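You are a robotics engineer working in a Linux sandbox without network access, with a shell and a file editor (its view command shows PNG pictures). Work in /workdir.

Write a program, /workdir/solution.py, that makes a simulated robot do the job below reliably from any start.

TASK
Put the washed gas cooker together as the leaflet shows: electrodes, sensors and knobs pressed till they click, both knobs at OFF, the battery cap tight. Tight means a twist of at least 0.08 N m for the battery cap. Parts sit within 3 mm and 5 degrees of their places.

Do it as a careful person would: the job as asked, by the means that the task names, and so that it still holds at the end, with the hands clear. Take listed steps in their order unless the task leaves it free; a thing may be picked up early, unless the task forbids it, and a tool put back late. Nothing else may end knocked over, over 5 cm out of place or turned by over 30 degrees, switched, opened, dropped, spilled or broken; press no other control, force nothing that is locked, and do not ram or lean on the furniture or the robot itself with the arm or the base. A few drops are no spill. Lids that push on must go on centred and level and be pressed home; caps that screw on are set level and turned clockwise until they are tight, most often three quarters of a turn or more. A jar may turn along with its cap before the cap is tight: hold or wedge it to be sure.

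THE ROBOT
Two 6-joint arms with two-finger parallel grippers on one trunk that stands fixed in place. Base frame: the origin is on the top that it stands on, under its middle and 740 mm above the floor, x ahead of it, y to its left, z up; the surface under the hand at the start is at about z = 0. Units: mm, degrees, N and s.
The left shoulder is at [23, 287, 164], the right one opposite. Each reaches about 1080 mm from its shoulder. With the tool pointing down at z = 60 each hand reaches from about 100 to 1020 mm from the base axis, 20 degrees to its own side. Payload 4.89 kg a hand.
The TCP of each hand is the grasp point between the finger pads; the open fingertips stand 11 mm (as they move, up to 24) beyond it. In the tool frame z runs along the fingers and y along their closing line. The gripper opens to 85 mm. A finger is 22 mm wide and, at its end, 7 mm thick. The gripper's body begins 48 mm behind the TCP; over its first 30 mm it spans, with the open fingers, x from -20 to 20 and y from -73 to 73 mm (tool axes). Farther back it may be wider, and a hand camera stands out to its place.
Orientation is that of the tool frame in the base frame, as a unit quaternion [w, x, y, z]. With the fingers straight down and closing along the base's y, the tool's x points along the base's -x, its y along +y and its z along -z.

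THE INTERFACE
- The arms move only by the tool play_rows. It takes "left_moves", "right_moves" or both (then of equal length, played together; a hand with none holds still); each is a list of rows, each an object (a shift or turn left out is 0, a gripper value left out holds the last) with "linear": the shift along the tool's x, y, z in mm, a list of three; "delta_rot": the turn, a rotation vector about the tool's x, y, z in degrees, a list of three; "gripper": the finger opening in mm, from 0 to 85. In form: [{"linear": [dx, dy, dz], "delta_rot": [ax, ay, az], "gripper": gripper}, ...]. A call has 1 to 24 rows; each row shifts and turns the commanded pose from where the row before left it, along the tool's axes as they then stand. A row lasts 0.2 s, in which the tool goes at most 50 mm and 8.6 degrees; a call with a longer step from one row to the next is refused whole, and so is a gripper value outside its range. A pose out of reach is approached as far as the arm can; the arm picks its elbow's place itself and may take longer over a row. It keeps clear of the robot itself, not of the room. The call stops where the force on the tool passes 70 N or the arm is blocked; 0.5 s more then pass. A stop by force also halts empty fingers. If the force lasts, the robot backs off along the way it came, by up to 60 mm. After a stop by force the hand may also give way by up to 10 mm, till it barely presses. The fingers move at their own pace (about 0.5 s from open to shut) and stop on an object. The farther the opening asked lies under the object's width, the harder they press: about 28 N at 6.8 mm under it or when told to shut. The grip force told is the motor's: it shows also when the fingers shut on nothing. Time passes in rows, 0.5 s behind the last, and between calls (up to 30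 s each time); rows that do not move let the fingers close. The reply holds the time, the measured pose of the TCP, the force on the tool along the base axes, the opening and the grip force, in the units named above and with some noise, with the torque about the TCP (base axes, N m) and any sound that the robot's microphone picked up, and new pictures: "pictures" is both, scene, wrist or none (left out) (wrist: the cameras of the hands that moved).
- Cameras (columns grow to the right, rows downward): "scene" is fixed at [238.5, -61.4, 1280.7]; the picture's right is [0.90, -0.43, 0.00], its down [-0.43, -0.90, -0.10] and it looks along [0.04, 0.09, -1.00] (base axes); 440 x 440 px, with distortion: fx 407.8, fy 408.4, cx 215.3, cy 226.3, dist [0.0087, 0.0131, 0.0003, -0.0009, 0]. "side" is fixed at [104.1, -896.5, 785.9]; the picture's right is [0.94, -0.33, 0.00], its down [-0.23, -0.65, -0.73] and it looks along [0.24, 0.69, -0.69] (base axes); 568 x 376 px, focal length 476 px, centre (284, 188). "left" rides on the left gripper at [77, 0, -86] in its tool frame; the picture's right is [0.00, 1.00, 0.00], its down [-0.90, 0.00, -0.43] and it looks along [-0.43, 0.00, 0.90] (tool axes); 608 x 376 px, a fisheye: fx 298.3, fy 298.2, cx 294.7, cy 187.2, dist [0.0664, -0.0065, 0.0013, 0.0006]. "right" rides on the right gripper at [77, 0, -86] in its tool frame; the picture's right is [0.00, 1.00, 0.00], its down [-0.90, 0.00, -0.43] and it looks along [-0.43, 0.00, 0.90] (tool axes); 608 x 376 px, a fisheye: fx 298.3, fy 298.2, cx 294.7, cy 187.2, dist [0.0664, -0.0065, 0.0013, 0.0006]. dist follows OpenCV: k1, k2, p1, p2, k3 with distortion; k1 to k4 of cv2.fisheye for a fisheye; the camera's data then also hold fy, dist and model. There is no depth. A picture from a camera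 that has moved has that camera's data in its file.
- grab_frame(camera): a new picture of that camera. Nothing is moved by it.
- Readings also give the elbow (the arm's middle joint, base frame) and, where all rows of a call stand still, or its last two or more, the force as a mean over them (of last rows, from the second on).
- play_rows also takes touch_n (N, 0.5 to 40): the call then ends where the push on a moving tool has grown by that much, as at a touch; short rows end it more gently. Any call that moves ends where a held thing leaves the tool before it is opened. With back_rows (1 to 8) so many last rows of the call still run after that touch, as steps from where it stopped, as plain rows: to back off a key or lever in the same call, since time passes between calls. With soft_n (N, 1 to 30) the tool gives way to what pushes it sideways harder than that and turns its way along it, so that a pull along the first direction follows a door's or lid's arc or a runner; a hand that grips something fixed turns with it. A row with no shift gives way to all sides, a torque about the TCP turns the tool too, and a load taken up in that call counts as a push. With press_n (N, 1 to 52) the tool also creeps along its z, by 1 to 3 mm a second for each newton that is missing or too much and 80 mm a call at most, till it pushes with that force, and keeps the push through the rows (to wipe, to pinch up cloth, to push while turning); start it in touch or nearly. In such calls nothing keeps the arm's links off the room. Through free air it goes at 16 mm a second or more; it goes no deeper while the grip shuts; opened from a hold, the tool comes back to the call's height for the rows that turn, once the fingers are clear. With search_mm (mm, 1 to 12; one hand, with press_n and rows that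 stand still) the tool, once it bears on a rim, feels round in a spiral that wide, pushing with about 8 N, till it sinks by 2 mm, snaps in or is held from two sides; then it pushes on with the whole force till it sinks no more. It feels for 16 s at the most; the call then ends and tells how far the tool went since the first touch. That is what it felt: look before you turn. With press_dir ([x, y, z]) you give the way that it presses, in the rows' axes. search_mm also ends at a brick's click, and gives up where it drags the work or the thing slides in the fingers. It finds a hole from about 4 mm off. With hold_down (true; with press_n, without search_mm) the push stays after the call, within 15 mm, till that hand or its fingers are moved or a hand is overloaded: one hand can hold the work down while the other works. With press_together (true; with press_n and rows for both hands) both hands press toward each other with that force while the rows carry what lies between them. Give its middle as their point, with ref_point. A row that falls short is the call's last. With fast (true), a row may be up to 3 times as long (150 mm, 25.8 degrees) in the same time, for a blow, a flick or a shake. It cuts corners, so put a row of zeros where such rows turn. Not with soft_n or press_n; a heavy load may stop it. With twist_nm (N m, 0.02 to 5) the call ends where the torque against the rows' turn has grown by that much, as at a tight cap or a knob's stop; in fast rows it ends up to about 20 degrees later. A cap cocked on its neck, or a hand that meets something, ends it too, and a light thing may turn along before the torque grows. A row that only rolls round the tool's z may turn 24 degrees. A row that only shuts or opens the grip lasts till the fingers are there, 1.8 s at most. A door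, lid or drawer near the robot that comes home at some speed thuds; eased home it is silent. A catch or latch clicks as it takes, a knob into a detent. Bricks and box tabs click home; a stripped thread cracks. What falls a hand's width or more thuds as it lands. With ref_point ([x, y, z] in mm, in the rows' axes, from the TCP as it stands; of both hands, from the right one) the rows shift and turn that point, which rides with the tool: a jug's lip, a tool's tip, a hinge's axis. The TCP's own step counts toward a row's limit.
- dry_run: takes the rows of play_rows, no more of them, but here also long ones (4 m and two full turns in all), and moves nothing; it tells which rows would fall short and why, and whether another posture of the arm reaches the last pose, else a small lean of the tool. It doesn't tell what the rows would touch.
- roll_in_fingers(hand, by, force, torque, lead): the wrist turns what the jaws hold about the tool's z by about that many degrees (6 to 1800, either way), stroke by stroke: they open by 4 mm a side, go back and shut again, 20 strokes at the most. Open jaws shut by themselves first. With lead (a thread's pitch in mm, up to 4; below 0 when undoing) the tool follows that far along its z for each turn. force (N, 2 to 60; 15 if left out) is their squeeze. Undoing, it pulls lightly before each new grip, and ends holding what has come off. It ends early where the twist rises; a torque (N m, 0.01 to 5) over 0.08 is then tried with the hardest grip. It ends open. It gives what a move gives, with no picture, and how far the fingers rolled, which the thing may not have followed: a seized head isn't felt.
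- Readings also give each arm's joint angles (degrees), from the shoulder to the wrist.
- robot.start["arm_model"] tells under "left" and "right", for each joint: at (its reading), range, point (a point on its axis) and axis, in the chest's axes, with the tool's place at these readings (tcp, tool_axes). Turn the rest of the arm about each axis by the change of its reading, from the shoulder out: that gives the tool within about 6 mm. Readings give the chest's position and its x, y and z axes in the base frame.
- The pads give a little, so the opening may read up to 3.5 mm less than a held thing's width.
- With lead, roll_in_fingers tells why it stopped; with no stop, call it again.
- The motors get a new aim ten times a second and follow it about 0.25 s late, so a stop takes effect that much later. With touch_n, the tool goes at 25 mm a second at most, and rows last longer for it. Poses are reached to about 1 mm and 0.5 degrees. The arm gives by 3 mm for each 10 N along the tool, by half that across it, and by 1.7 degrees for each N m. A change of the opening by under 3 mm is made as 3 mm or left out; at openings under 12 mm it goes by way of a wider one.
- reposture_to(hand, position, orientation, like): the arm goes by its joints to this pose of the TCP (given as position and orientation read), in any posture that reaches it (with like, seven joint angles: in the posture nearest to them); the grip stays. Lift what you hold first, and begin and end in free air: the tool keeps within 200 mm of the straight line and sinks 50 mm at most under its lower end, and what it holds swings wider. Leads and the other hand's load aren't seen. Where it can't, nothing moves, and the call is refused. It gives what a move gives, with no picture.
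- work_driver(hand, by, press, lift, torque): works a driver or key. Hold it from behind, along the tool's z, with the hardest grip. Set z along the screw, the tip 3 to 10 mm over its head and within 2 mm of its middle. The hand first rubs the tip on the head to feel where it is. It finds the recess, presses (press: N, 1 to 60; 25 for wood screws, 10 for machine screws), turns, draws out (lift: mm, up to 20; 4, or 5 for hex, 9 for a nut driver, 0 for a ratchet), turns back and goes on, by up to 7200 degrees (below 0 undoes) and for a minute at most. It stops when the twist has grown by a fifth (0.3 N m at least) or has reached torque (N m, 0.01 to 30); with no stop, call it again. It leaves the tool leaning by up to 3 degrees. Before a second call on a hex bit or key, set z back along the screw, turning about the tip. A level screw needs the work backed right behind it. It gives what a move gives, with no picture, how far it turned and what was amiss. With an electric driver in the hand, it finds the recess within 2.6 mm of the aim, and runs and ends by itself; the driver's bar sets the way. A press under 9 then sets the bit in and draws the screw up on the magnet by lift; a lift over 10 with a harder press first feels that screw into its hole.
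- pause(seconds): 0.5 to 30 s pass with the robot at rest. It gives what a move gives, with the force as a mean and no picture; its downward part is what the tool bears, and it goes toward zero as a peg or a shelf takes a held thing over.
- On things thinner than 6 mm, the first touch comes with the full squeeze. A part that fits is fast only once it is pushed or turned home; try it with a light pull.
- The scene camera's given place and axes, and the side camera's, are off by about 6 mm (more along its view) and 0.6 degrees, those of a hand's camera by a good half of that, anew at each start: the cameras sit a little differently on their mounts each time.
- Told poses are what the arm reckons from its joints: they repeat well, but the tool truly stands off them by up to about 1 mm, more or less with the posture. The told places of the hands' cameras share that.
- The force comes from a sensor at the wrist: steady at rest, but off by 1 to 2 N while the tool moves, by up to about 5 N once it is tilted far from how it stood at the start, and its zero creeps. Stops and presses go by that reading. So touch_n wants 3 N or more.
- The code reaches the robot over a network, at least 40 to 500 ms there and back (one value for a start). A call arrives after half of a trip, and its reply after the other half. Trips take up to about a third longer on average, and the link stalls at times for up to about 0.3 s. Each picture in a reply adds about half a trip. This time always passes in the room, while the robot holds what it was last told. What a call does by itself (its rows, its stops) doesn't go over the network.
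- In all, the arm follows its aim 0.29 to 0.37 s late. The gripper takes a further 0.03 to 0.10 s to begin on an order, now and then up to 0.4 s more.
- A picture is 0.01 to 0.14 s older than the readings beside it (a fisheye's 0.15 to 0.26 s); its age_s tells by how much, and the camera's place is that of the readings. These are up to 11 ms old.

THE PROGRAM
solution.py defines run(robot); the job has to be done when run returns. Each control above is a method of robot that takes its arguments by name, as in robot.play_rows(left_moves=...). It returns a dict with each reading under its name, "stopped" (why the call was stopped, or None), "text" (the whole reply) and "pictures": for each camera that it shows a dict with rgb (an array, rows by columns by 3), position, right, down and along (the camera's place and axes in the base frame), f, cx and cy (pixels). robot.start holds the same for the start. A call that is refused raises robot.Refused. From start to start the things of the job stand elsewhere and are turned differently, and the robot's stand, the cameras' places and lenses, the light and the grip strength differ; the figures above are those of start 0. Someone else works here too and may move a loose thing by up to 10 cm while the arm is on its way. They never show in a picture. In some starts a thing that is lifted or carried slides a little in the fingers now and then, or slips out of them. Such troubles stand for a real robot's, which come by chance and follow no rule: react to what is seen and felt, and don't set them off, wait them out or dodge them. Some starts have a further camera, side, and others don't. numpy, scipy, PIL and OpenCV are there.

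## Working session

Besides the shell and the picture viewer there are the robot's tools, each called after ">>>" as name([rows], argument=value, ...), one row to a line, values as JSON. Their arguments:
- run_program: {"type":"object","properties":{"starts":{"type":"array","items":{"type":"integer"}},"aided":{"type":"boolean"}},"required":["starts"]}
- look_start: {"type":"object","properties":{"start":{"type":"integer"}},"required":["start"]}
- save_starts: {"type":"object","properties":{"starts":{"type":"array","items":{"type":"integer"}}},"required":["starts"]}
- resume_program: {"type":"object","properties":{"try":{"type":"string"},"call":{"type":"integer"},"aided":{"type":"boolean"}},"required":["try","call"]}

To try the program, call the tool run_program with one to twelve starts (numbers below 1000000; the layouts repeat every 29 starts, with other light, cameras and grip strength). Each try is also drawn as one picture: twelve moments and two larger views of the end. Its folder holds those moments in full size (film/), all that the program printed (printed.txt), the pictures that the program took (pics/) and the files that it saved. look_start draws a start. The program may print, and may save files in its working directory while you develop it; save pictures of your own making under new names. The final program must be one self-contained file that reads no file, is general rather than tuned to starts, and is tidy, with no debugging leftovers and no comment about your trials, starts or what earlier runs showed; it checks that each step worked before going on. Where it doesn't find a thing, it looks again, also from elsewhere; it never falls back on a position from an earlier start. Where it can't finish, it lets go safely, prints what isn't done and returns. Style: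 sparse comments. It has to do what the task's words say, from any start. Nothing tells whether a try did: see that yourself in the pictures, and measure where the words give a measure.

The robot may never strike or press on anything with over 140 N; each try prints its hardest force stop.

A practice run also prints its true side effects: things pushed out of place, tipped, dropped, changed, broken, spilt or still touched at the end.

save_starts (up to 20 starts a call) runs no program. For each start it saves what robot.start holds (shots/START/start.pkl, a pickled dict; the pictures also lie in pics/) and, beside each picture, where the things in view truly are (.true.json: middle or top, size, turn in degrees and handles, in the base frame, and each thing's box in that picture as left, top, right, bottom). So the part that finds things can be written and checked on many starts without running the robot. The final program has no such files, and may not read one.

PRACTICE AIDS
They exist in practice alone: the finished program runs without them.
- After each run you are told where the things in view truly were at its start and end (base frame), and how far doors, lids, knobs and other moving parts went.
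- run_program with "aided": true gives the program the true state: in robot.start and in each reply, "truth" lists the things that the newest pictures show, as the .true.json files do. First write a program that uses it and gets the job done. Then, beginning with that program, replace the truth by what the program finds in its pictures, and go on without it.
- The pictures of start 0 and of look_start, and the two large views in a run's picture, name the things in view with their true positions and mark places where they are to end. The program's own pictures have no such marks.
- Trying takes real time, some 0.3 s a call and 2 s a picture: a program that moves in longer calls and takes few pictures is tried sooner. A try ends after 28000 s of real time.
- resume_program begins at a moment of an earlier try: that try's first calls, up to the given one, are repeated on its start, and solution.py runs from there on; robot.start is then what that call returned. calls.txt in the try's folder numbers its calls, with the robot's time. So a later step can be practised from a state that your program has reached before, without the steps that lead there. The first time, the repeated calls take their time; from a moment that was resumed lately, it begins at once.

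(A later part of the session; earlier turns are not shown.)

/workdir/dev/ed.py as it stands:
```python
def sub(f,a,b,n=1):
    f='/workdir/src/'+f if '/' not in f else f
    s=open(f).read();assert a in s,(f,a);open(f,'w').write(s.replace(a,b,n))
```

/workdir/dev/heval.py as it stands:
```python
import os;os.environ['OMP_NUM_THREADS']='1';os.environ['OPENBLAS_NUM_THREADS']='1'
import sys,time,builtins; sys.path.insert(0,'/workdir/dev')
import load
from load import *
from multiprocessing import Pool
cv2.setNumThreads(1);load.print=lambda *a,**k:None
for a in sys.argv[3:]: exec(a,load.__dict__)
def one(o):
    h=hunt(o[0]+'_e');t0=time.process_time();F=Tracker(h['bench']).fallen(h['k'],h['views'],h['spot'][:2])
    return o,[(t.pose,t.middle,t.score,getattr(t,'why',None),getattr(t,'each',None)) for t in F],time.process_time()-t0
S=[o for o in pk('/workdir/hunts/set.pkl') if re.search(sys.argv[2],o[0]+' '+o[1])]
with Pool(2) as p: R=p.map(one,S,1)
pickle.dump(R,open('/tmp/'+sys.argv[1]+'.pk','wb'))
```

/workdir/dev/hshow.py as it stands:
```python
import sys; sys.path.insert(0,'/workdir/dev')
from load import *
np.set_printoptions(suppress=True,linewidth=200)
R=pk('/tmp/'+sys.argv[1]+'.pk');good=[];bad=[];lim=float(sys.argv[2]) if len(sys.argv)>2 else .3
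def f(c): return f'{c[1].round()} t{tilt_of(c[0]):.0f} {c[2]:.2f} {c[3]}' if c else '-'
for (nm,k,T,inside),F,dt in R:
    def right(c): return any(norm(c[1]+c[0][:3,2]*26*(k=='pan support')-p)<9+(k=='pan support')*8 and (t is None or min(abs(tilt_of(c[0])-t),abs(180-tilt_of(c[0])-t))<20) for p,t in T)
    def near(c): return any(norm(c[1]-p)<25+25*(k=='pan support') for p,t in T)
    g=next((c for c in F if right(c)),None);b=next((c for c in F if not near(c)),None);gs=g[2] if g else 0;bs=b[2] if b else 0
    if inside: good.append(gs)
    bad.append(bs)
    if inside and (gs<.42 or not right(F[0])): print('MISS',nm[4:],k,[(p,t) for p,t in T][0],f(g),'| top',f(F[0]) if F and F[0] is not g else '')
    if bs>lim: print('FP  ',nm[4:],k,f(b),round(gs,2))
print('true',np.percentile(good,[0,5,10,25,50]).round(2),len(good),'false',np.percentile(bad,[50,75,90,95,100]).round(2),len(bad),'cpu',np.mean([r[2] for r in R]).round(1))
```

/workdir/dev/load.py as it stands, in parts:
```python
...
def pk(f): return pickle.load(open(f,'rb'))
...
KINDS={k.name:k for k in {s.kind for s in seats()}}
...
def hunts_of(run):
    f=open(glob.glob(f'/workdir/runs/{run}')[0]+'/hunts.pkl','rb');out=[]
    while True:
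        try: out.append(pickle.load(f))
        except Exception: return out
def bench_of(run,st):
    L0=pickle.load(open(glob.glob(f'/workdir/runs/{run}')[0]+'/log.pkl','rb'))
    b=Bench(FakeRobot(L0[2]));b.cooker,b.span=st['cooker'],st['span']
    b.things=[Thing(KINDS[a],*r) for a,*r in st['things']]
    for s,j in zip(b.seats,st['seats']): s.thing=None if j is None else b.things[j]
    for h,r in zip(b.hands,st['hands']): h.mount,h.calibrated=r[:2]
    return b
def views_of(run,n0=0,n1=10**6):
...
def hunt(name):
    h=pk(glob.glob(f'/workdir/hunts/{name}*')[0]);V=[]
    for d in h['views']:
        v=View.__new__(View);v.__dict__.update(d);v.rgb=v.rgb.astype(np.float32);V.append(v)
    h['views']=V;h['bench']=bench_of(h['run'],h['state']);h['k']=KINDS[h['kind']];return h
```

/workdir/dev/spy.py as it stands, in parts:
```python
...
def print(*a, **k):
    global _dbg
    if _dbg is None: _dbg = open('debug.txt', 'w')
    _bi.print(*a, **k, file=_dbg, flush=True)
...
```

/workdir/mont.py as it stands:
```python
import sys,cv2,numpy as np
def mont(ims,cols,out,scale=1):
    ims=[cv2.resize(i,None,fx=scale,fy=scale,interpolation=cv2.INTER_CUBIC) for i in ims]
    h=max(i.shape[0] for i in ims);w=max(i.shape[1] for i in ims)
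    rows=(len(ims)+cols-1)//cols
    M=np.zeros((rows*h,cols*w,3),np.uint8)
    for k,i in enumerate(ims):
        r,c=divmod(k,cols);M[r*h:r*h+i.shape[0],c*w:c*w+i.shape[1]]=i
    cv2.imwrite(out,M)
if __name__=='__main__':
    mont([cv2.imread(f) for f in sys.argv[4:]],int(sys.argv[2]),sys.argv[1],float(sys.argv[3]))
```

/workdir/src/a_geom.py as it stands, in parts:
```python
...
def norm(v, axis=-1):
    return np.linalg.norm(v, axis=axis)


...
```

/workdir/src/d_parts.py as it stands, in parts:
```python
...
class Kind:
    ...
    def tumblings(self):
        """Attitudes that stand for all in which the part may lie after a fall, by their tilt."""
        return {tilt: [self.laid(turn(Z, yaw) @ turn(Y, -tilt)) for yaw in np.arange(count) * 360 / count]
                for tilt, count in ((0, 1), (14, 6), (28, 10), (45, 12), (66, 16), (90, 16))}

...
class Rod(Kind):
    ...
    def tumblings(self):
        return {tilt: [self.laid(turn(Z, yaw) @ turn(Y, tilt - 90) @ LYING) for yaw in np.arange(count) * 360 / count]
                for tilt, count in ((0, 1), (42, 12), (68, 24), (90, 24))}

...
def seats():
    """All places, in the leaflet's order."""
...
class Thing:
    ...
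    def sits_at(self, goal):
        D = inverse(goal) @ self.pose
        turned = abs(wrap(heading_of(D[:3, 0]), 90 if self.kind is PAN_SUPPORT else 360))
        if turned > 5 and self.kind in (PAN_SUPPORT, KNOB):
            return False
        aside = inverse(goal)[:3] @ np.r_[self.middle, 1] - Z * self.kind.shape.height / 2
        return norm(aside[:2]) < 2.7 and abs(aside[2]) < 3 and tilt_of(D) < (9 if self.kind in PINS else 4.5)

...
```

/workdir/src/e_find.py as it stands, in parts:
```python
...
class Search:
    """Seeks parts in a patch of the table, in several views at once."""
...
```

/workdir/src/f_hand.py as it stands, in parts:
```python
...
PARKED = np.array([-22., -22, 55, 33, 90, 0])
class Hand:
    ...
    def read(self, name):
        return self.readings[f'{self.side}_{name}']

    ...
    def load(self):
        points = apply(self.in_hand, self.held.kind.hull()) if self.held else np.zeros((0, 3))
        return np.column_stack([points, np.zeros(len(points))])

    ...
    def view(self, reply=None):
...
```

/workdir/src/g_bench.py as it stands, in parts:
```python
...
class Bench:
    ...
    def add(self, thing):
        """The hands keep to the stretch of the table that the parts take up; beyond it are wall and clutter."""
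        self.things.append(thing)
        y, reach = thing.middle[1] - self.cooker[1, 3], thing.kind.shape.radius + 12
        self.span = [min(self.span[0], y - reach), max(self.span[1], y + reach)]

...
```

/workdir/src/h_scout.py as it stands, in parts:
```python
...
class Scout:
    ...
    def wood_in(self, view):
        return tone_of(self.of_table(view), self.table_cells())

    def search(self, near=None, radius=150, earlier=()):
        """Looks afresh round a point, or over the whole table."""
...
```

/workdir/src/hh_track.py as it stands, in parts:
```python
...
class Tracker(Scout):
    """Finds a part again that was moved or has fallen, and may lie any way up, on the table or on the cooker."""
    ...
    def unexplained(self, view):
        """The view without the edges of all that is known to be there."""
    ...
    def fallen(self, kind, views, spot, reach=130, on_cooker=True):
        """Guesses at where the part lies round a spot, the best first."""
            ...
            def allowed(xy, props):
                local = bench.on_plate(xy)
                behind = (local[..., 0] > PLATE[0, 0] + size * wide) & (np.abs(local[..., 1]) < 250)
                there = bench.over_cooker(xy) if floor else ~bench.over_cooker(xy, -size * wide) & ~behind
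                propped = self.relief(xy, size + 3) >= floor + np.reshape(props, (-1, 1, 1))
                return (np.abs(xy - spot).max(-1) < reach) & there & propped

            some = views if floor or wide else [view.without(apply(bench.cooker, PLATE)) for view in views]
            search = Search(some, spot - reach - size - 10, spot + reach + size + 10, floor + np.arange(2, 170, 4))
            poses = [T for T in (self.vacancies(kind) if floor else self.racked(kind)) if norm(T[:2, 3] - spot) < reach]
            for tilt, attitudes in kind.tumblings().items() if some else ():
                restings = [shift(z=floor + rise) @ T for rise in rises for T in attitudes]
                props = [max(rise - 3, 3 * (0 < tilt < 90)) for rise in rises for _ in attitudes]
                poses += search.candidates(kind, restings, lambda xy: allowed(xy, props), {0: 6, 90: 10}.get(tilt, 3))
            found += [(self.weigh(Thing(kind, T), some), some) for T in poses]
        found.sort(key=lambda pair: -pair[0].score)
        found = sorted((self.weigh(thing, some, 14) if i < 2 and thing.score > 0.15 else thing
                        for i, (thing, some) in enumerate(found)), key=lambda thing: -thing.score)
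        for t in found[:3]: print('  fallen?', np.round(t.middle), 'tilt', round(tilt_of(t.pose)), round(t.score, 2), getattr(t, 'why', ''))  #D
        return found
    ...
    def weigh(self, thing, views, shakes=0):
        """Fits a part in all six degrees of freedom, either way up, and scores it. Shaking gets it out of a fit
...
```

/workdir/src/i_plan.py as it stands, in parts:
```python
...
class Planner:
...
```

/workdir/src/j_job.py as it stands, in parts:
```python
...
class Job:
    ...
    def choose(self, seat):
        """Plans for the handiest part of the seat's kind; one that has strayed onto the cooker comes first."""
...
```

```bash
cd /workdir && cp -r src old/src_v7 && python3 - <<'E'
import sys; sys.path.insert(0,'dev')
from ed import sub
sub('src/hh_track.py','''            search = Search(some, spot - reach - size - 10, spot + reach + size + 10, floor + np.arange(2, 170, 4))
''','''            searches = [Search(group, spot - reach - size - 10, spot + reach + size + 10, floor + np.arange(2, 170, 4))
                        for group in (some, [view.whole for view in views])[:2 if floor else 1] if group]
''')
sub('src/hh_track.py','''            for tilt, attitudes in kind.tumblings().items() if some else ():
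''','''            for (tilt, attitudes), search in itertools.product(kind.tumblings().items(), searches):
''')
E
python3 - <<'E'
import sys; sys.path.insert(0,'/workdir/dev')
from load import *
S=pk('/workdir/hunts/set.pkl')
c=[o for o in S if o[3] and o[2][0][0][2]>62]
print(len(c));print('|'.join(o[0]+' ' for o in c))
open('/tmp/oncooker','w').write('|'.join(o[0]+' ' for o in c))
E
```

```text
62
018_start3_223 |018_start3_276 |018_start3_281 |018_start3_321 |018_start3_361 |018_start3_376 |018_start3_389 |018_start3_466 |018_start3_479 |018_start5_93 |018_start5_99 |018_start5_308 |018_start7_395 |018_start8_301 |018_start8_378 |018_start8_407 |018_start8_433 |018_start9_193 |018_start9_219 |018_start9_269 |018_start9_274 |018_start9_318 |018_start9_323 |018_start9_334 |018_start9_349 |018_start9_377 |018_start9_402 |018_start10_46 |018_start10_158 |018_start10_163 |018_start11_149 |018_start11_154 |018_start11_160 |018_start11_336 |018_start11_367 |018_start12_138 |018_start12_177 |018_start12_220 |018_start12_253 |018_start12_365 |018_start12_400 |018_start13_341 |018_start13_439 |018_start14_45 |018_start14_58 |018_start14_63 |018_start14_130 |018_start14_135 |018_start15_216 |018_start15_221 |018_start15_228 |018_start15_233 |018_start15_297 |018_start15_304 |018_start16_141 |018_start16_216 |018_start16_221 |018_start16_232 |020_start6_102 |020_start12_117 |020_start13_207 |020_start13_268 
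```

```bash
cd /workdir && time timeout 570 python3 dev/heval.py r6 "$(cat /tmp/oncooker)" && python3 dev/hshow.py r6 && python3 - <<'E'
import pickle,re
R=pickle.load(open('/tmp/r5.pk','rb'));pat=open('/tmp/oncooker').read()
pickle.dump([r for r in R if re.search(pat,r[0][0]+' ')],open('/tmp/r5c.pk','wb'))
E
python3 dev/hshow.py r5c
```

```text
real	9m30.030s
user	0m0.837s
sys	0m0.102s
Traceback (most recent call last):
  File "/workdir/dev/hshow.py", line 4, in <module>
    R=pk('/tmp/'+sys.argv[1]+'.pk');good=[];bad=[];lim=float(sys.argv[2]) if len(sys.argv)>2 else .3
  File "/workdir/dev/load.py", line 5, in pk
    def pk(f): return pickle.load(open(f,'rb'))
                                  ~~~~^^^^^^^^
FileNotFoundError: [Errno 2] No such file or directory: '/tmp/r5c.pk'
```

```bash
cd /workdir && pkill -f heval; python3 - <<'E'
import pickle,re
R=pickle.load(open('/tmp/r5.pk','rb'));pat=open('/tmp/oncooker').read()
pickle.dump([r for r in R if re.search(pat,r[0][0]+' ')],open('/tmp/r5c.pk','wb'))
E
python3 dev/hshow.py r5c; (nohup python3 dev/heval.py r6 "$(cat /tmp/oncooker)" > /tmp/r6.log 2>&1 &) ; cat src/a_geom.py src/b_arm.py; cat build.sh
```

```text
FP   start3_281 large flame ring [494. 220.  29.] t85 0.32 [ 0.6   0.75  0.3  -3.7  -3.2   0.    0.  ] 0.77
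FP   start3_321 small flame ring [279. -36.  22.] t65 0.35 [0.4  1.69 0.67 1.49 3.37 0.   0.  ] 0.69
FP   start3_466 knob bezel [457. -31. 105.] t90 0.32 [ 0.37  1.45  0.64 -0.91 -2.99  0.    0.  ] 0.66
FP   start5_93 spark electrode [489. 156.  76.] t144 0.31 [ 0.37  2.16  0.9  -4.51 -4.4   0.    0.07] 0.69
MISS start9_323 large burner cap (array([477., 602.,  96.]), 0) - | top [516. 435.  91.] t90 0.22 [ 0.27  1.73  0.54 -3.26 -6.62  0.    0.  ]
MISS start9_334 large burner cap (array([477., 602.,  96.]), 0) [477. 603.  94.] t0 0.00 None | top [509. 660.  91.] t90 0.12 [ 0.15  2.08  0.58 -3.07  0.79  0.    0.  ]
FP   start10_158 spark electrode [ 485. -211.   85.] t139 0.35 [ 0.47  0.87  0.75 -3.3  -1.94  0.    0.07] 0.59
FP   start12_220 spark electrode [484.  91.  85.] t70 0.35 [ 0.4   2.13  0.91 -1.67  5.52  0.    1.2 ] 0.65
FP   start12_253 spark electrode [486.  93.  85.] t67 0.36 [ 0.41  2.16  0.9  -2.06  5.21  0.    1.3 ] 0.53
FP   start14_135 spark electrode [578. 222.   4.] t90 0.32 [ 0.51  0.82  0.46 -1.61 -2.2   0.    0.16] 0.62
FP   start15_216 spark electrode [ 487. -193.   82.] t75 0.34 [ 0.4   2.03  0.87 -2.48  6.06  0.    1.36] 0.62
FP   start16_221 spark electrode [513. -79.  81.] t6 0.31 [ 0.33  1.44  0.87 -4.99 -3.96  1.    0.  ] 0.65
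FP   start16_232 spark electrode [ 606. -278.   33.] t151 0.38 [ 0.46  1.41  0.56 -3.13 -1.78  0.    0.27] 0.71
true [0.   0.47 0.54 0.59 0.65] 62 false [0.22 0.27 0.32 0.35 0.38] 62 cpu 12.8
"""Puts the washed gas cooker together, step by step as its leaflet shows. Units: mm, degrees, N."""
import copy
import itertools
from contextlib import suppress
from dataclasses import dataclass, replace

import cv2
import numpy as np
from scipy.optimize import linear_sum_assignment
from scipy.spatial.transform import Rotation

X, Y, Z = np.eye(3)


class Trouble(Exception):
    """A step did not work out."""


# ---------------------------------------------------------------- frames

def frame(position=(0, 0, 0), rotvec=(0, 0, 0)):
    T = np.eye(4)
    T[:3, :3] = cv2.Rodrigues(np.radians(np.asarray(rotvec, float)))[0]
    T[:3, 3] = position
    return T


def shift(x=0, y=0, z=0):
    return frame((x, y, z))


def turn(axis, angle):
    return frame(rotvec=axis * angle)


def upright(x, y, z=0, yaw=0):
    return frame((x, y, z), Z * yaw)


def inverse(T):
    out = np.eye(4)
    out[:3, :3] = T[:3, :3].T
    out[:3, 3] = -T[:3, :3].T @ T[:3, 3]
    return out


def apply(T, points):
    return np.asarray(points, float) @ T[:3, :3].T + T[:3, 3]


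def rotvec_of(T):
    return Rotation.from_matrix(T[:3, :3]).as_rotvec(degrees=True)


def heading_of(vector):
    return np.degrees(np.arctan2(vector[1], vector[0]))


def tilt_of(T):
    return np.degrees(np.arccos(np.clip(T[2, 2], -1, 1)))


def wrap(angle, period=360):
    return (angle + period / 2) % period - period / 2


def norm(v, axis=-1):
    return np.linalg.norm(v, axis=axis)


def gap(A, B):
    """Distance and angle between two poses."""
    D = inverse(A) @ B
    return norm(D[:3, 3]), norm(rotvec_of(D))


def between(A, B, share, turn_share=None):
    D = inverse(A) @ B
    return A @ frame(D[:3, 3] * share, rotvec_of(D) * (share if turn_share is None else turn_share))


def line(A, B, step, angle=6):
    far, turned = gap(A, B)
    n = int(max(1, np.ceil(far / step), np.ceil(turned / angle)))
    return [between(A, B, (i + 1) / n) for i in range(n)]


def compass(angles):
    a = np.radians(np.asarray(angles, float))
    return np.stack([np.cos(a), np.sin(a), 0 * a], -1)


DOWN = turn(Y, 180)


# ---------------------------------------------------------------- the arms and the room round them

# The scene camera's mast: a pole on a bracket, as balls (x, y, z, radius), and its round foot as a post.
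MAST = np.array([(0, 0, 55, 42)] + [(x, y, 98, 20) for x in range(-60, 61, 20) for y in (-13, 13)]
                + [(-10, 0, z, 34) for z in range(110, 800, 35)], float)
MAST_FOOT = (0, 0, 0, 48, 45)


def fingertip(width):
    """How far the fingertips stand beyond the TCP."""
    return np.sqrt(57.15 ** 2 - (width / 2 - 5) ** 2) - 32.9


def hand_balls(width):
    """The hand as balls in the tool frame."""
    tip, half = fingertip(width), width / 2
    balls = [(0, 0, -108, 44), (82, 0, -98, 24), (55, 0, -116, 16), (-44, 0, -100, 26)]
    for s in (-1, 1):
        balls += [(0, s * 22, -70, 26), (0, s * 50, -62, 24), (0, s * (half / 2 + 30), tip / 2 - 52, 22),
                  (0, s * (half + 15), tip - 48, 20), (0, s * (half + 8), tip - 27, 9),
                  (0, s * (half + 8), tip - 13, 6)]
        balls += [(x, s * (half + y), tip - z, 0) for x in (-11, -5.5, 0, 5.5, 11)
                  for y, z in ((0, 0), (7, 0), (0, 11), (7, 11), (3.5, 24))]
    return np.array(balls, float)


class Arm:
    """Kinematics of one arm, elbow up. The left arm is the mirror image of the right one."""
    SHOULDER, UPPER, FORE, SIDE, WRIST, TOOL = 138, 425, 392.2, 134, 100, 242

    def __init__(self, model, chest):
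        self.base = np.array(model['point'][0]) + chest
        self.mirror = np.array([1, np.sign(model['axis'][0][2]), 1])
        self.low, self.high = np.delete(np.array(model['range']), 2, 0).T + [[4], [-4]]
        self.low[[2, 4]], self.high[[2, 4]] = (12, 22), (156, 158)
        self.column = np.array([[*self.base[:2], z, r] for z, r in ((10, 77), (60, 66), (115, 63), (175, 63))])
        self.barred = np.full((1, 6), 1e3)  # postures that the robot has declined to take

    def _links(self, Q):
        a = np.radians(np.atleast_2d(Q)).T[:, :, None]
        zero = 0 * a[0]
        ahead = np.hstack([np.cos(a[0]), np.sin(a[0]), zero])
        side = np.hstack([-np.sin(a[0]), np.cos(a[0]), zero])
        upper, fore, wrist, under = (np.sin(t) * ahead + np.cos(t) * Z for t in (
            a[1], a[1] + a[2], a[1] + a[2] - a[3] + np.pi / 2, a[1] + a[2] - a[3] + np.pi))
        z = np.sin(a[4]) * under + np.cos(a[4]) * side
        x = -np.cos(a[5]) * wrist + np.sin(a[5]) * np.cross(z, -wrist)
        side, upper, fore, wrist, x, z = (v * self.mirror for v in (side, upper, fore, wrist, x, z))
        T = np.tile(np.eye(4), (len(x), 1, 1))
        T[:, :3, :3] = np.stack([x, np.cross(z, x), z], -1)
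        T[:, :3, 3] = (self.base + self.UPPER * upper + self.FORE * fore + self.SIDE * side
                       + self.WRIST * wrist + self.TOOL * z)
        return T, side, upper, fore, wrist, z

    def tool(self, q):
        return self._links(q)[0][0]

    def outreach(self, Q):
        """How far the wrist is ahead of the shoulder. Near zero the arm may swing round into another posture."""
        _, upper, elbow, wrist, _, _ = np.radians(Q).T
        return self.UPPER * np.sin(upper) + self.FORE * np.sin(upper + elbow) + self.WRIST * np.cos(upper + elbow - wrist)

    def joints(self, T):
        """The joint angles for a tool pose, or None."""
        x, z = T[:3, 0] * self.mirror, T[:3, 2] * self.mirror
        v = (T[:3, 3] - self.base) * self.mirror - self.TOOL * z
        reach = np.hypot(v[0], v[1])
        if reach < self.SIDE + 45:
            return None
        q0 = np.arctan2(v[1], v[0]) - np.arcsin(self.SIDE / reach)
        ahead, side = np.array([np.cos(q0), np.sin(q0), 0]), np.array([-np.sin(q0), np.cos(q0), 0])
        pitch = np.arctan2(-z @ ahead, -z[2])
        wrist = np.cos(pitch) * ahead - np.sin(pitch) * Z
        u, w = v @ ahead - self.WRIST * np.cos(pitch), v[2] + self.WRIST * np.sin(pitch)
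        cos_elbow = (u * u + w * w - self.UPPER ** 2 - self.FORE ** 2) / (2 * self.UPPER * self.FORE)
        if abs(cos_elbow) >= 1:
            return None
        q2 = np.arccos(cos_elbow)
        q1 = np.arctan2(u, w) - np.arctan2(self.FORE * np.sin(q2), self.UPPER + self.FORE * cos_elbow)
        q = np.degrees([q0, q1, q2, q1 + q2 - pitch, np.arccos(np.clip(z @ side, -1, 1)),
                        np.arctan2(x @ np.cross(z, -wrist), -x @ wrist)])
        q[0] = wrap(q[0])
        return q if np.all((q > self.low) & (q < self.high)) else None

    def balls(self, Q, tool_balls):
        """Balls of the upper arm, of the forearm and wrist, and of the hand, for each row of Q."""
        T, side, upper, fore, wrist, z = self._links(Q)
        elbow = self.base + self.UPPER * upper
        bend = elbow + self.FORE * fore
        cross = bend + self.SIDE * side + self.WRIST * wrist
        near = [(self.base + 70 * side, 62), (self.base + self.SHOULDER * side, 68)]
        near += [(self.base + self.SHOULDER * side + t * upper, 56) for t in np.arange(60, 400, 60)]
        near += [(elbow + t * side, r) for t, r in ((self.SHOULDER, 68), (70, 62), (7, 64))]
        far = [(elbow + 7 * side + t * fore, 44) for t in np.arange(70, 380, 50)]
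        far += [(bend + t * side, 50) for t in (0, 60, self.SIDE)]
        far += [(cross + t * wrist, 46) for t in (-118, -50)] + [(cross + t * z, 46) for t in (-18, 30, 85)]
        groups = [np.stack([np.column_stack([p, np.full(len(p), r)]) for p, r in g], 1) for g in (near, far)]
        hand = np.repeat(tool_balls[None], len(T), 0)
        hand[..., :3] = np.einsum('nij,kj->nki', T[:, :3, :3], tool_balls[:, :3]) + T[:, None, :3, 3]
        return groups + [hand]


def ball_gap(a, b):
    """Smallest gap between two sets of balls, for each leading index."""
    p, q = a[..., :3], np.swapaxes(b[..., :3], -1, -2)
    squares = (p * p).sum(-1, keepdims=True) + (q * q).sum(-2, keepdims=True) - 2 * p @ q
    return (np.sqrt(np.abs(squares)) - a[..., :, None, 3] - b[..., None, :, 3]).min((-1, -2))


def solid_gap(beside, above):
    return np.hypot(np.maximum(beside, 0), np.maximum(above, 0)) + np.minimum(np.maximum(beside, above), 0)


@dataclass
class Room:
    """Obstacles: posts (x, y, bore, radius, top), convex blocks (planes, top), balls and a floor."""
    posts: np.ndarray
    blocks: list
    balls: np.ndarray
    floor: float

    def clearance(self, balls, landing=False):
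        """At a landing the pads' corners (balls of no size) may come close to what is under them."""
        p, r = balls[..., :3], balls[..., 3]
        stretch = np.where(landing & (r == 0), 30, 1)
        d = (p[..., 2] - self.floor) * stretch
        for planes, top in self.blocks:
            d = np.minimum(d, solid_gap((p @ planes[:, :3].T - planes[:, 3]).max(-1), (p[..., 2] - top) * stretch))
        low, high = (f(p + sign * r[..., None], tuple(range(r.ndim))) for f, sign in ((np.min, -1), (np.max, 1)))
        beside = np.maximum(low[:2] - self.posts[:, :2], self.posts[:, :2] - high[:2]).max(1) - self.posts[:, 3]
        for x, y, bore, radius, top in self.posts[(beside < 40) & (low[2] < self.posts[:, 4] + 30)]:
            near = (p[..., 2] - r < top + 30) & (np.abs(p[..., 1] - y) - r < radius + 40)
            if near.any():
                radial = np.hypot(*(p[near][:, :2] - [x, y]).T)
                radial = np.maximum(radial - radius, (bore or -99) - radial)
                d[near] = np.minimum(d[near], solid_gap(radial, (p[near][:, 2] - top) * stretch[near]))
        large = r.reshape(-1, r.shape[-1])[0] > 0
        others = ball_gap(balls[..., large | (np.arange(len(large)) % 4 == 0), :], self.balls)
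        return np.minimum((d - r).min(-1), others - 4)


def block(T, top, *planes):
    """A convex obstacle from its top and planes (normal, point) given in the frame T."""
    normals = [T[:3, :3] @ n / norm(n) for n, _ in planes]
    return np.array([[*n, n @ apply(T, p)] for n, (_, p) in zip(normals, planes)]), top


def arm_clearance(arm, Q, tool_balls, room, landing=False, dip=0):
    """How far the arm stays from the room, from itself and from postures that it must not take, for each row of Q."""
    near, far, hand = arm.balls(Q, tool_balls)
    own = np.concatenate([near[:, :8], np.repeat([arm.column - [0, 0, 0, 13]], len(near), 0)], 1)
    links = np.concatenate([near, far, far[:, 6:12] + [0, 0, -dip, 4]], 1)
    links[:, 2:, 3] += 8
    links[:, :4, 2] += 90  # nothing on the table reaches up to a shoulder
    return np.min([room.clearance(links), room.clearance(hand, landing), ball_gap(hand, own) - 22,
                   ball_gap(far[:, 5:], own) - 20, ball_gap(hand[:, 1:4], far[:, :9]) - 12, arm.outreach(Q) - 95,
                   3 * np.abs(Q[:, None] - arm.barred).max(-1).min(-1) - 15], 0)


def joint_path(stations, step=3.0):
    out = [stations[0]]
    for a, b in zip(stations, stations[1:]):
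        n = int(np.ceil(np.abs((b - a) * [1.5, 1.2, 1, 0.7, 0.7, 0.45]).max() / step + 1e-6))
        out += [a + (b - a) * (i + 1) / n for i in range(n)]
    return np.array(out)


def plan_path(arm, start, goal, clearance, rng):
    """Joint-space stations from start to goal that keep clear, or None."""
    ends = clearance(np.array([start, goal]))

    def free(stations, margin):
        Q = joint_path(stations)
        allowed = np.minimum(margin, np.minimum(*(end - 1 + 1.5 * np.abs(Q - q).max(1)
                                                  for end, q in zip(ends, (start, goal)))))
        return np.all(clearance(Q) >= allowed)

    def lifted(q, height):
        T = arm.tool(q)
        top = arm.joints(shift(z=max(0, height - T[2, 3])) @ T)
        return q if top is None else top

    for margin, height in itertools.product((20, 9), (0, 120, 160, 200, 250, 320, 400)):
        stations = [start, lifted(start, height), lifted(goal, height), goal]
        if free(stations, margin):
            return stations
    trees = [[[start]], [[goal]]]
    for i in range(500):
        mine, other = trees[i % 2], trees[1 - i % 2]
        aim = start + (goal - start) * rng.uniform() + rng.normal(0, [30, 25, 20, 30, 15, 40])
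        aim = np.clip(aim, arm.low, arm.high)
        trail = min(mine, key=lambda t: norm(t[-1] - aim))
        aim = trail[-1] + (aim - trail[-1]) * min(1, 35 / norm(aim - trail[-1]))
        if arm.joints(arm.tool(aim)) is None or not free([trail[-1], aim], 10):
            continue
        mine.append(trail + [aim])
        back = min(other, key=lambda t: norm(t[-1] - aim))
        if free([aim, back[-1]], 10):
            stations = (mine[-1] + back[::-1])[::1 - 2 * (i % 2)]
            for k in range(len(stations) - 2, 0, -1):
                if free([stations[k - 1], stations[k + 1]], 10):
                    del stations[k]
            return stations
    return None
#!/bin/bash
cd /workdir; cat src/*.py "$@" > solution.py; python3 -m py_compile solution.py
```

```bash
cd /workdir && cat dev/t31.py; cat > dev/t63.py <<'E'
import sys; sys.path.insert(0,'/workdir/dev')
from load import *
import load,time
run='024_start94'
H=hunts_of(run)
for n in (241,278):
  h=[h for h in H if h[0]==n][0]
  b=bench_of(run,h[5]);tr=Tracker(b);k=KINDS[h[2]]
  V=views_of(run,n-5,n)[-4:]
  F=tr.fallen(k,V,h[3][:2])
job=Job.__new__(Job);job.bench=b;job.scout=tr;job.planner=Planner(b)
b.add(F[0])
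for hd in b.hands:
    hd.readings[hd.side+'_joint angles']=np.insert(PARKED,2,0)
t0=time.time();p=job.choose(b.seats[11]);print(time.time()-t0)
E
python3 dev/t63.py 2>&1 | cut -c1-300
```

```text
import sys,time; sys.path.insert(0,'/workdir/dev')
from load import *
def job_at(run,k=-1):
    b,seat=bench_at(run,k);j=Job.__new__(Job);j.bench=b;j.scout=Scout(b);j.tracker=Tracker(b);j.planner=Planner(b);j.tracker.hunt=lambda t:None
    return j,seat
def tryit(j,seat):
    t0=time.time()
    try: j.plan=j.choose(seat)
    except Trouble as e: print('  TROUBLE',e)
    print('   t',round(time.time()-t0,1))
if __name__=='__main__':
    for run in('017_start3','017_start5'):
        j,seat=job_at(run);print(run,seat.kind.name);tryit(j,seat)
    S=states_of('017_start1')
    for k,(n,t,i,st) in enumerate(S):
        if i in(4,6,8,10,12,14,17,19) and S[k-1][2]!=i:
            for name,att in(('over',turn(Y,180)),('side',turn(Y,90)),('lean',turn(Y,40))):
                j,seat=job_at('017_start1',k);ts=[t for t in j.bench.loose if t.kind is seat.kind]
                for t in ts[1:]: j.bench.things.remove(t)
                t=ts[0];t.pose=shift(*t.middle[:2])@t.kind.laid(att);print(seat.kind.name,name);tryit(j,seat)
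    j,seat=job_at('017_start1',-1)
    for s in j.bench.seats:
        if s.kind.clicks:
            top=shift(z=s.kind.shape.height);holds=[Hold(top@facing(0,l)@shift(y=3.5,z=-fingertip(0)),0,0,abs(l)) for l in(0,8,-8)]
            print(s.kind.name,[round(p.cost,1) for p in j.planner.picks(s.thing,None,holds,1)])
  fallen? [460. -74.  89.] tilt 68 0.56 [  0.7    2.03   0.76  -4.47 -10.1    0.     0.  ]
  fallen? [460. -74.  89.] tilt 68 0.52 [  0.68   2.02   0.76  -4.73 -10.53   0.     0.  ]
  fallen? [476.  46.  81.] tilt 9 0.15 [ 0.18  1.46  0.87 -3.07 -3.24  0.    0.  ]
  fallen? [462. -76.  89.] tilt 55 0.41 [  0.54   2.03   0.41  -3.15 -13.17   0.     0.  ]
  fallen? [462. -76.  89.] tilt 54 0.4 [  0.53   2.02   0.41  -2.86 -13.19   0.     0.  ]
  fallen? [ 467. -131.   84.] tilt 90 0.17 [ 0.24  1.93  0.81 -5.29 -6.92  0.    0.  ]
  plan shift left [462. -76.  89.] tilt 55 0.0 44 55 [ 58. 114. -30.] 26.8 [ 410. -275.    0.] 0
2.0969791412353516
```

```bash
cd /workdir && for i in $(seq 57); do [ -f /tmp/r6.pk ] && break; sleep 10; done; cat /tmp/r6.log; python3 dev/hshow.py r6
```

```text
FP   start3_321 small flame ring [278. -35.  22.] t65 0.33 [0.4  1.69 0.67 1.42 3.37 0.   0.  ] 0.69
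FP   start5_93 spark electrode [488. 156.  76.] t145 0.30 [ 0.37  2.13  0.89 -4.57 -4.4   0.    0.07] 0.69
FP   start5_99 spark electrode [492. 145.  82.] t79 0.39 [ 0.45  2.25  0.88 -2.02  5.4   0.    1.41] 0.66
MISS start9_323 large burner cap (array([477., 602.,  96.]), 0) [476. 605.  90.] t0 0.00 None | top [475. 608.  83.] t46 0.25 [  0.61   0.37   0.52 -24.53 -18.84   1.     0.  ]
MISS start9_334 large burner cap (array([477., 602.,  96.]), 0) [477. 603.  94.] t0 0.00 None | top [472. 606.  85.] t31 0.26 [  0.69   0.25   0.63 -22.72 -20.76   1.     0.  ]
FP   start10_158 spark electrode [340. -95.  70.] t67 0.34 [ 0.37  2.4   0.82 -2.01  0.83  0.    0.1 ] 0.59
FP   start12_220 spark electrode [484.  91.  85.] t70 0.35 [ 0.4   2.13  0.91 -1.62  5.52  0.    1.19] 0.65
FP   start12_253 spark electrode [484. 115.  80.] t82 0.41 [ 0.42  2.33  0.96 -2.43  2.15  0.    1.33] 0.52
FP   start15_216 spark electrode [ 487. -193.   78.] t90 0.39 [ 0.43  1.67  0.92 -2.93 -4.4   0.    1.37] 0.62
FP   start15_228 spark electrode [ 488. -194.   82.] t77 0.32 [ 0.43  1.92  0.7  -1.99  6.31  0.    1.24] 0.59
true [0.   0.47 0.53 0.58 0.64] 62 false [0.21 0.27 0.32 0.35 0.41] 62 cpu 17.9
```

```bash
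cd /workdir && cat > dev/t64.py <<'E'
import os;os.environ['OMP_NUM_THREADS']='1';os.environ['OPENBLAS_NUM_THREADS']='1'
import sys; sys.path.insert(0,'/workdir/dev')
import load
from load import *
from multiprocessing import Pool
cv2.setNumThreads(1);load.print=lambda *a,**k:None
NEXT={6:8,7:9,8:10,9:11,14:17,15:18,16:19}
PREV={v:k for k,v in NEXT.items()}
def one(o):
    h=hunt(o[0]+'_e');b=h['bench'];tr=Tracker(b);out=[];V=h['views']
    for v in V: v.wood=tr.wood_in(v)
    first=min([i for i,s in enumerate(b.seats) if not s.thing]+[20])
    for i,s in enumerate(b.seats):
        T=b.cooker@s.pose
        if norm(T[:2,3]-h['spot'][:2])>110: continue
        if s.thing:
            if i in NEXT and b.seats[NEXT[i]].thing: continue
            if i<first-2: continue
            th=s.thing;b.things.remove(th);s.thing=None;lab=1
        else:
            if i in PREV and not b.seats[PREV[i]].thing: continue
            if i>first+1: continue
            if any(norm(p[:2]-T[:2,3])<60 and p[2]>62 for p,_ in o[2]): lab=2
            else: lab=0
        U=[tr.unexplained(v) for v in V]
        a=tr.weigh(Thing(s.kind,T),U)
        for v in V: v.whole=v
        w=tr.weigh(Thing(s.kind,T),V)
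        out.append((o[0],i,lab,a.score,a.sits_at(T),w.score,w.sits_at(T),getattr(w,'why',None)))
        if lab==1: b.things.append(th);s.thing=th
    return out
S=[o for o in pk('/workdir/hunts/set.pkl')]
with Pool(2) as p: R=sum(p.map(one,S,1),[])
pickle.dump(R,open('/tmp/seatcheck.pk','wb'))
E
time timeout 575 python3 dev/t64.py; python3 - <<'E'
import pickle,numpy as np
np.set_printoptions(suppress=True,linewidth=200)
R=pickle.load(open('/tmp/seatcheck.pk','rb'))
for g in [(0,1),(2,3),(4,5),(6,7),(8,9),(10,11),(12,13),(14,15),(16,),(17,18),(19,)]:
  for lab in (1,0,2):
    r=[x for x in R if x[1] in g and x[2]==lab]
    if r: print(g,lab,len(r),'masked',np.percentile([x[3]*x[4] for x in r],[0,25,50,75,100]).round(2),'whole',np.percentile([x[5]*x[6] for x in r],[0,25,50,75,100]).round(2))
E
```

```text
(0, 1) 1 25 masked [0.   0.5  0.56 0.62 0.67] whole [0.   0.48 0.56 0.59 0.65]
(0, 1) 0 13 masked [0.   0.   0.   0.   0.14] whole [0.   0.   0.   0.27 0.39]
(0, 1) 2 12 masked [0.   0.   0.   0.03 0.18] whole [0.   0.22 0.25 0.29 0.3 ]
(2, 3) 1 23 masked [0.   0.   0.48 0.54 0.6 ] whole [0.   0.52 0.54 0.56 0.61]
(2, 3) 0 10 masked [0.   0.   0.   0.   0.11] whole [0.   0.2  0.26 0.28 0.37]
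(2, 3) 2 10 masked [0.   0.   0.   0.   0.08] whole [0.   0.26 0.3  0.32 0.36]
(4, 5) 1 15 masked [0.   0.46 0.51 0.54 0.59] whole [0.   0.34 0.5  0.52 0.59]
(4, 5) 0 1 masked [0. 0. 0. 0. 0.] whole [0. 0. 0. 0. 0.]
(4, 5) 2 1 masked [0.55 0.55 0.55 0.55 0.55] whole [0.57 0.57 0.57 0.57 0.57]
(6, 7) 1 6 masked [0.   0.58 0.61 0.63 0.72] whole [0.   0.59 0.61 0.63 0.65]
(6, 7) 0 1 masked [0.13 0.13 0.13 0.13 0.13] whole [0. 0. 0. 0. 0.]
(8, 9) 1 11 masked [0.   0.   0.   0.   0.52] whole [0.   0.27 0.32 0.68 0.74]
(8, 9) 0 2 masked [0. 0. 0. 0. 0.] whole [0.39 0.4  0.4  0.41 0.41]
(8, 9) 2 1 masked [0. 0. 0. 0. 0.] whole [0. 0. 0. 0. 0.]
(10, 11) 1 5 masked [0.47 0.47 0.48 0.53 0.54] whole [0.52 0.58 0.65 0.68 0.72]
(10, 11) 0 2 masked [0. 0. 0. 0. 0.] whole [0. 0. 0. 0. 0.]
(10, 11) 2 3 masked [0.5  0.51 0.53 0.55 0.56] whole [0.66 0.66 0.66 0.67 0.68]
(12, 13) 2 1 masked [0. 0. 0. 0. 0.] whole [0. 0. 0. 0. 0.]
(14, 15) 2 2 masked [0. 0. 0. 0. 0.] whole [0. 0. 0. 0. 0.]
(16,) 1 3 masked [0.   0.04 0.08 0.1  0.12] whole [0.29 0.34 0.39 0.42 0.45]
(16,) 0 1 masked [0. 0. 0. 0. 0.] whole [0.18 0.18 0.18 0.18 0.18]
(16,) 2 1 masked [0. 0. 0. 0. 0.] whole [0.25 0.25 0.25 0.25 0.25]
(17, 18) 1 2 masked [0.62 0.63 0.64 0.65 0.66] whole [0.58 0.6  0.63 0.66 0.69]
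(17, 18) 0 1 masked [0. 0. 0. 0. 0.] whole [0. 0. 0. 0. 0.]
(19,) 0 3 masked [0.   0.   0.   0.03 0.07] whole [0. 0. 0. 0. 0.]
real	0m20.278s
user	0m38.447s
sys	0m0.663s
```

```bash
cd /workdir && python3 - <<'E'
import pickle,numpy as np
np.set_printoptions(suppress=True,linewidth=200)
R=pickle.load(open('/tmp/seatcheck.pk','rb'))
for x in sorted(R,key=lambda x:(x[1]//2,x[2])):
    if x[1]>=4 or (x[2]==1 and x[3]*x[4]<.35): print(x[0],x[1],'lab',x[2],round(x[3],2),x[4],round(x[5],2),x[6],x[7])
E
```

```text
018_start11_154 0 lab 1 0.52 False 0.59 True [ 0.67  1.8   0.77 -4.1  -3.04  1.    0.  ]
018_start13_385 0 lab 1 0.26 True 0.42 True [ 0.55  2.29  0.44 -5.28 -3.99  1.    0.  ]
018_start9_224 3 lab 1 0.26 False 0.59 True [ 0.71  2.4   0.55 -4.91 -3.71  1.    0.  ]
018_start9_234 2 lab 1 0.4 False 0.6 True [ 0.75  2.4   0.49 -4.87 -4.1   1.    0.  ]
018_start9_251 2 lab 1 0 True 0.54 True [ 0.64  1.8   0.68 -4.66 -3.5   1.    0.  ]
018_start9_269 3 lab 1 0.37 False 0.4 True [ 0.58  2.4   0.28 -5.29 -3.96  1.    0.  ]
018_start9_323 3 lab 1 0 True 0.55 True [ 0.65  2.07  0.61 -5.18 -4.11  1.    0.  ]
018_start14_220 2 lab 1 0.43 False 0.54 False [ 0.6   1.8   0.83 -5.08 -4.18  1.    0.  ]
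020_start13_268 3 lab 1 0.6 False 0.57 True [ 0.65  2.4   0.68 -5.14 -4.02  1.    0.  ]
018_start10_221 4 lab 0 0.02 False 0.12 False [  0.25   2.4    0.01  -6.47 -44.96   1.     0.  ]
018_start7_359 4 lab 1 0.32 True 0.3 True [  0.45   2.4    0.25   0.27 -47.35   1.     0.  ]
018_start7_395 5 lab 1 0.32 False 0.33 False [ 0.45  2.4   0.35 -0.12 -8.3   1.    0.  ]
018_start8_301 5 lab 1 0.58 True 0.59 True [  0.64   2.4    0.77   0.23 -45.92   1.     0.  ]
018_start9_193 5 lab 1 0.54 True 0.57 True [  0.59   2.4    0.9   -0.14 -45.87   1.     0.  ]
018_start9_219 5 lab 1 0.51 True 0.55 True [  0.58   2.4    0.85  -0.04 -45.89   1.     0.  ]
018_start9_229 4 lab 1 0.55 True 0.51 True [  0.54   2.4    0.87  -0.03 -52.95   1.     0.  ]
018_start9_234 4 lab 1 0.59 True 0.53 True [  0.54   2.4    0.92   0.24 -52.97   1.     0.  ]
018_start9_269 5 lab 1 0.51 True 0.36 False [ 0.39  2.4   0.8  -2.12 -3.89  1.    0.  ]
018_start9_274 5 lab 1 0.49 True 0.52 True [  0.53   2.4    0.93   0.18 -45.91   1.     0.  ]
018_start9_318 4 lab 1 0.53 True 0.47 True [  0.49   2.4    0.88  -0.07 -52.94   1.     0.  ]
018_start9_334 4 lab 1 0.53 True 0.37 False [  0.4    2.4    0.79  -3.77 -15.33   1.     0.  ]
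018_start9_349 5 lab 1 0.51 True 0.51 True [  0.54   2.4    0.83  -0.08 -45.89   1.     0.  ]
018_start9_377 5 lab 1 0.4 True 0.38 True [  0.49   2.4    0.42   0.14 -45.88   1.     0.  ]
018_start13_341 4 lab 1 0.52 True 0.5 True [  0.52   2.4    0.89   0.35 -52.96   1.     0.  ]
018_start13_380 4 lab 1 0.43 True 0.44 True [  0.47   2.4    0.83   0.23 -52.97   1.     0.  ]
018_start3_223 5 lab 2 0.55 True 0.57 True [  0.58   2.4    0.94   0.05 -45.89   1.     0.  ]
018_start8_301 7 lab 0 0.13 True 0.24 False [  0.25   2.4    0.93  -1.52 -12.96   0.     0.  ]
018_start3_276 6 lab 1 0.28 False 0.33 False [  0.47   2.4    0.34  -3.4  -20.7    0.     0.  ]
018_start3_321 7 lab 1 0.72 True 0.65 True [  0.67   2.4    0.95   0.13 -21.66   1.     0.  ]
018_start9_219 7 lab 1 0.61 True 0.61 True [  0.63   2.4    0.94   0.63 -21.67   1.     0.  ]
018_start9_269 7 lab 1 0.6 True 0.59 True [  0.6    2.4    0.94  -0.33 -21.38   1.     0.  ]
018_start9_274 7 lab 1 0.57 True 0.6 True [  0.61   2.4    0.96  -0.13 -11.25   1.     0.  ]
018_start16_398 6 lab 1 0.64 True 0.63 True [  0.68   2.4    0.82   0.21 -28.75   1.     0.  ]
018_start3_321 9 lab 0 0.07 False 0.41 True [  0.5    2.4    0.56  -2.9  -21.45   1.     0.  ]
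018_start16_398 8 lab 0 0.12 False 0.39 True [  0.46   2.4    0.6   -0.58 -28.77   1.     0.  ]
018_start3_361 8 lab 1 0.32 False 0.35 True [  0.49   2.4    0.34  -0.19 -28.77   1.     0.  ]
018_start3_389 9 lab 1 0.61 False 0.65 True [  0.67   2.4    0.9    0.56 -21.74   1.     0.  ]
018_start5_308 8 lab 1 0.29 False 0.27 True [  0.38   2.4    0.32  -0.11 -26.71   1.     0.  ]
018_start8_378 9 lab 1 0.47 True 0.74 True [  0.78   2.4    0.83   0.49 -21.77   1.     0.  ]
018_start8_407 8 lab 1 0.29 False 0.28 True [  0.4    2.4    0.29  -0.67 -28.78   1.     0.  ]
018_start9_229 8 lab 1 0.52 True 0.71 True [  0.76   2.4    0.81  -0.33 -28.89   1.     0.  ]
018_start9_234 8 lab 1 0.62 False 0.71 True [  0.77   2.4    0.79   0.25 -28.83   1.     0.  ]
018_start9_318 8 lab 1 0.33 False 0.29 True [  0.38   2.4    0.43  -0.09 -28.78   1.     0.  ]
018_start9_334 8 lab 1 0.31 False 0.32 False [  0.42   2.23   0.43   0.35 -14.65   1.     0.  ]
018_start9_349 9 lab 1 0.33 False 0.32 True [  0.44   2.4    0.35  -0.33 -21.68   1.     0.  ]
018_start13_341 8 lab 1 0.35 False 0.26 True [  0.34   2.4    0.41   0.1  -28.75   1.     0.  ]
018_start3_276 8 lab 2 0.35 False 0.4 False [  0.42   2.4    0.86  -0.54 -28.56   1.     0.  ]
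018_start3_389 11 lab 0 0.06 False 0.4 False [  0.54   2.4    0.36 -11.42 -21.52   1.     0.  ]
018_start8_378 11 lab 0 0.07 False 0.4 False [  0.56   2.4    0.33 -11.45 -21.58   1.     0.  ]
018_start7_359 10 lab 1 0.47 True 0.58 True [  0.73   2.4    0.47  -6.26 -28.93   1.     0.  ]
018_start7_395 11 lab 1 0.54 True 0.65 True [  0.73   2.4    0.7   -5.95 -17.36   1.     0.  ]
018_start8_433 10 lab 1 0.47 True 0.52 True [  0.6    2.4    0.63  -5.26 -20.17   1.     0.  ]
018_start9_377 11 lab 1 0.53 True 0.72 True [  0.81   2.4    0.69  -5.99 -21.88   1.     0.  ]
018_start13_380 10 lab 1 0.48 True 0.68 True [  0.74   2.4    0.79  -5.94 -28.94   1.     0.  ]
018_start3_361 10 lab 2 0.56 True 0.68 True [  0.76   2.4    0.69  -5.76 -28.94   1.     0.  ]
018_start5_308 10 lab 2 0.5 True 0.66 True [  0.75   2.4    0.69  -5.56 -28.94   1.     0.  ]
018_start8_407 10 lab 2 0.53 True 0.66 True [  0.74   2.4    0.7   -6.55 -28.94   1.     0.  ]
018_start8_433 12 lab 2 0.09 False 0.22 False [  0.29   2.4    0.44  -7.49 -64.44   1.     0.  ]
018_start3_466 15 lab 2 0.14 False 0.17 False [ 0.21  2.4   0.57 -0.08 -9.21  1.    0.  ]
018_start3_479 15 lab 2 0.15 False 0.19 False [ 0.24  2.4   0.49 -1.65 -9.27  1.    0.  ]
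018_start3_479 16 lab 0 0.05 False 0.18 True [  0.31   2.4    0.12 -29.23  -6.87   1.     0.  ]
018_start5_432 16 lab 1 0.19 False 0.45 True [  0.56   2.4    0.51 -29.55  -6.88   1.     0.  ]
018_start5_432 17 lab 1 0.62 True 0.58 True [  0.64   2.4    0.73  -2.37 -11.39   1.     0.  ]
018_start5_446 16 lab 1 0.08 True 0.29 True [  0.41   2.4    0.32 -29.6   -6.86   1.     0.  ]
018_start5_446 17 lab 1 0.66 True 0.69 True [  0.75   2.4    0.79  -2.27 -13.76   1.     0.  ]
018_start8_539 16 lab 1 0.12 True 0.39 True [  0.53   2.4    0.35 -30.34  -6.9    1.     0.  ]
018_start3_466 16 lab 2 0.08 False 0.25 True [  0.4    2.4    0.18 -28.27  -6.94   1.     0.  ]
018_start5_432 19 lab 0 0.05 False 0.13 False [  0.22   2.4    0.17  -8.96 -12.7    1.     0.  ]
018_start5_446 19 lab 0 0.03 False 0.14 False [  0.21   2.4    0.2   -8.1  -12.53   1.     0.  ]
018_start8_539 18 lab 0 0.07 False 0.19 False [  0.26   2.4    0.32  -7.43 -17.16   1.     0.  ]
018_start8_539 19 lab 0 0.07 True 0.11 False [ 0.18  2.4   0.2  -5.7  -8.42  1.    0.  ]
```

```bash
cd /workdir && python3 dev/story.py '023_start73*' | cut -c1-600; python3 dev/story.py '023_start65*' | cut -c1-400; grep -n -v 'fallen?' runs/023_start73/debug.txt | sed -n '26,60p' | cut -c1-200; cat dev/t58.py | head -50
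```

```text
##### 023_start73
0 senso #33: Dl seen0.79 ok pushT
1 senso #57: STOP
##### 023_start65
1 senso #56: Sr look0.09 srch! ex(237,0,28 t51 0.26) COMB(247,9,20 t76 0.26) COMB(222,-14,2 t90 0.23) | srch! COMB COMB(339,-208,9 t114 0.31) COMB(487,223,10 t59 0.33) COMB(386,-207,4 t90 0.29) COMB(400,-206,6 t100 0.27) ex(574,114,61 t64 0.27) COMB(563,140,64 t98 0.12) COMB(308,-5,23 t100 0.25) ex(322,-86,70 t131 0.27) COMB(322,-86,72 t125 0.33) COMB(488,-88,75 t112 0.27) <it had to be sought> | 
26:  missing [] 20
27:== 0 flame sensor 0 # 33 167.2
28:  plan direct left [ 155. -128.    4.] tilt 90 1.7 9 55 [155.  63. -34.] 12.6 [504. -23.  68.] 0
29:  look [ 144.2 -139.2    4.4] [0.6 0.9] 0.76 [1.27 0.68] False
30:   #37 play_rows {'touch_n': 3} stopped in row 14 (left hand): the force on the tool changed by as much as was asked; the commanded pose now l 
31:  at [-0.1  0.1  0.3] [ 0.3 -0.3  1.1]
32:  shut [0.  0.  0.2] [ 0.2 -0.5  0.7] 9.0
33:  lifted [ 0.5  0.  -0.1] 9.0 49
34:  in hand [ 0.2  0.  -0. ] 0.61 slid [ 0.3  0.1 -5. ] 0.66 9.0
35:  cooker [-1.  -0.5  0.5] [0.06 0.14 0.03] 0.73 0.71
36:   #46 play_rows {'touch_n': 4} stopped in row 6 (left hand): the force on the tool changed by as much as was asked; the commanded pose now li 
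37:  down [0.4 0.3 7.4] [1.6 0.  0.5] 9.0 False
38:   #47 play_rows {'press_n': 24, 'press_dir': [-0.9055441293839959, -0.001666145579969469, 0.4242488110732755], 'search_mm': 4} None {'the left tool went since the first touch': [-0.8, -0.9, -2.1]}
39:  pressed [-0.  -1.6  0.1] [ 8.1 -0.2  5.2] 9.0 False
40:  seen at [-0.4 -0.9  1.1] 0.79
41:  cooker [-0.1 -0.7  0.3] [ 0.09  0.18 -0.17] 0.72 0.82
42:  seated [-1.3  0.1  0.9] [ 0. -0.  0.] 0.73 0.68
43:  cooker [ 0.7 -0.6 -0.2] [ 0.03 -0.01  0.03] 0.66 0.77
44:   #55 play_rows {'touch_n': 4} stopped in row 7 (left hand): the force on the tool changed by as much as was asked; the commanded pose now li 
45:  on top [0.  0.2 2.9] [-0.2 -0.4  1.5]
46:   #56 play_rows {'press_n': 32, 'press_dir': [-0.0010198796542008044, -0.003867543629851678, 0.9999920009438886]} None {'heard': 'snap'}
47:  pushed [ 0.6 -0.3  1.2] [-4.2  4.7 31.9] True
48:== 1 flame sensor 0 # 57 248.6
49:   #59 play_rows {} stopped in row 10 (left hand): the arm was blocked (upper arm on something outside); the commanded pose is now {'the left upper arm leant on something, up to 1258 N': ''}
50:END 59 288.2 492 63
import sys,time,builtins; sys.path.insert(0,'/workdir/dev')
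from load import *
np.set_printoptions(suppress=True,linewidth=200,precision=1)
for run,i in (('018_start14',3),('021_start28',1)):
    S=states_of(run);ks=[k for k,s in enumerate(S) if s[2]==i];b,seat=bench_at(run,ks[0])
    ts=[t for t in b.loose if t.kind is seat.kind];print(run,[(t.middle,tilt_of(t.pose),t.score) for t in ts])
    P=Planner(b)
    for t in ts:
        best_why(b,t,t.kind.shifting_holds(t),t.turned()[:1],1)
        print([round(p.cost) for p in P.picks(t,None,t.kind.shifting_holds(t),3)])
    t=Thing(seat.kind,upright(250,b.cooker[1,3],0,0)@seat.kind.laid(LYING));goal=b.cooker@seat.pose
    for h in b.hands: print(h.side,[P.ease(h,t,replace(hold,back=55).carrying,np.array([goal@turn(Z,a) for a in t.kind.turns])).min().round() for hold in t.kind.holds(t)])
```

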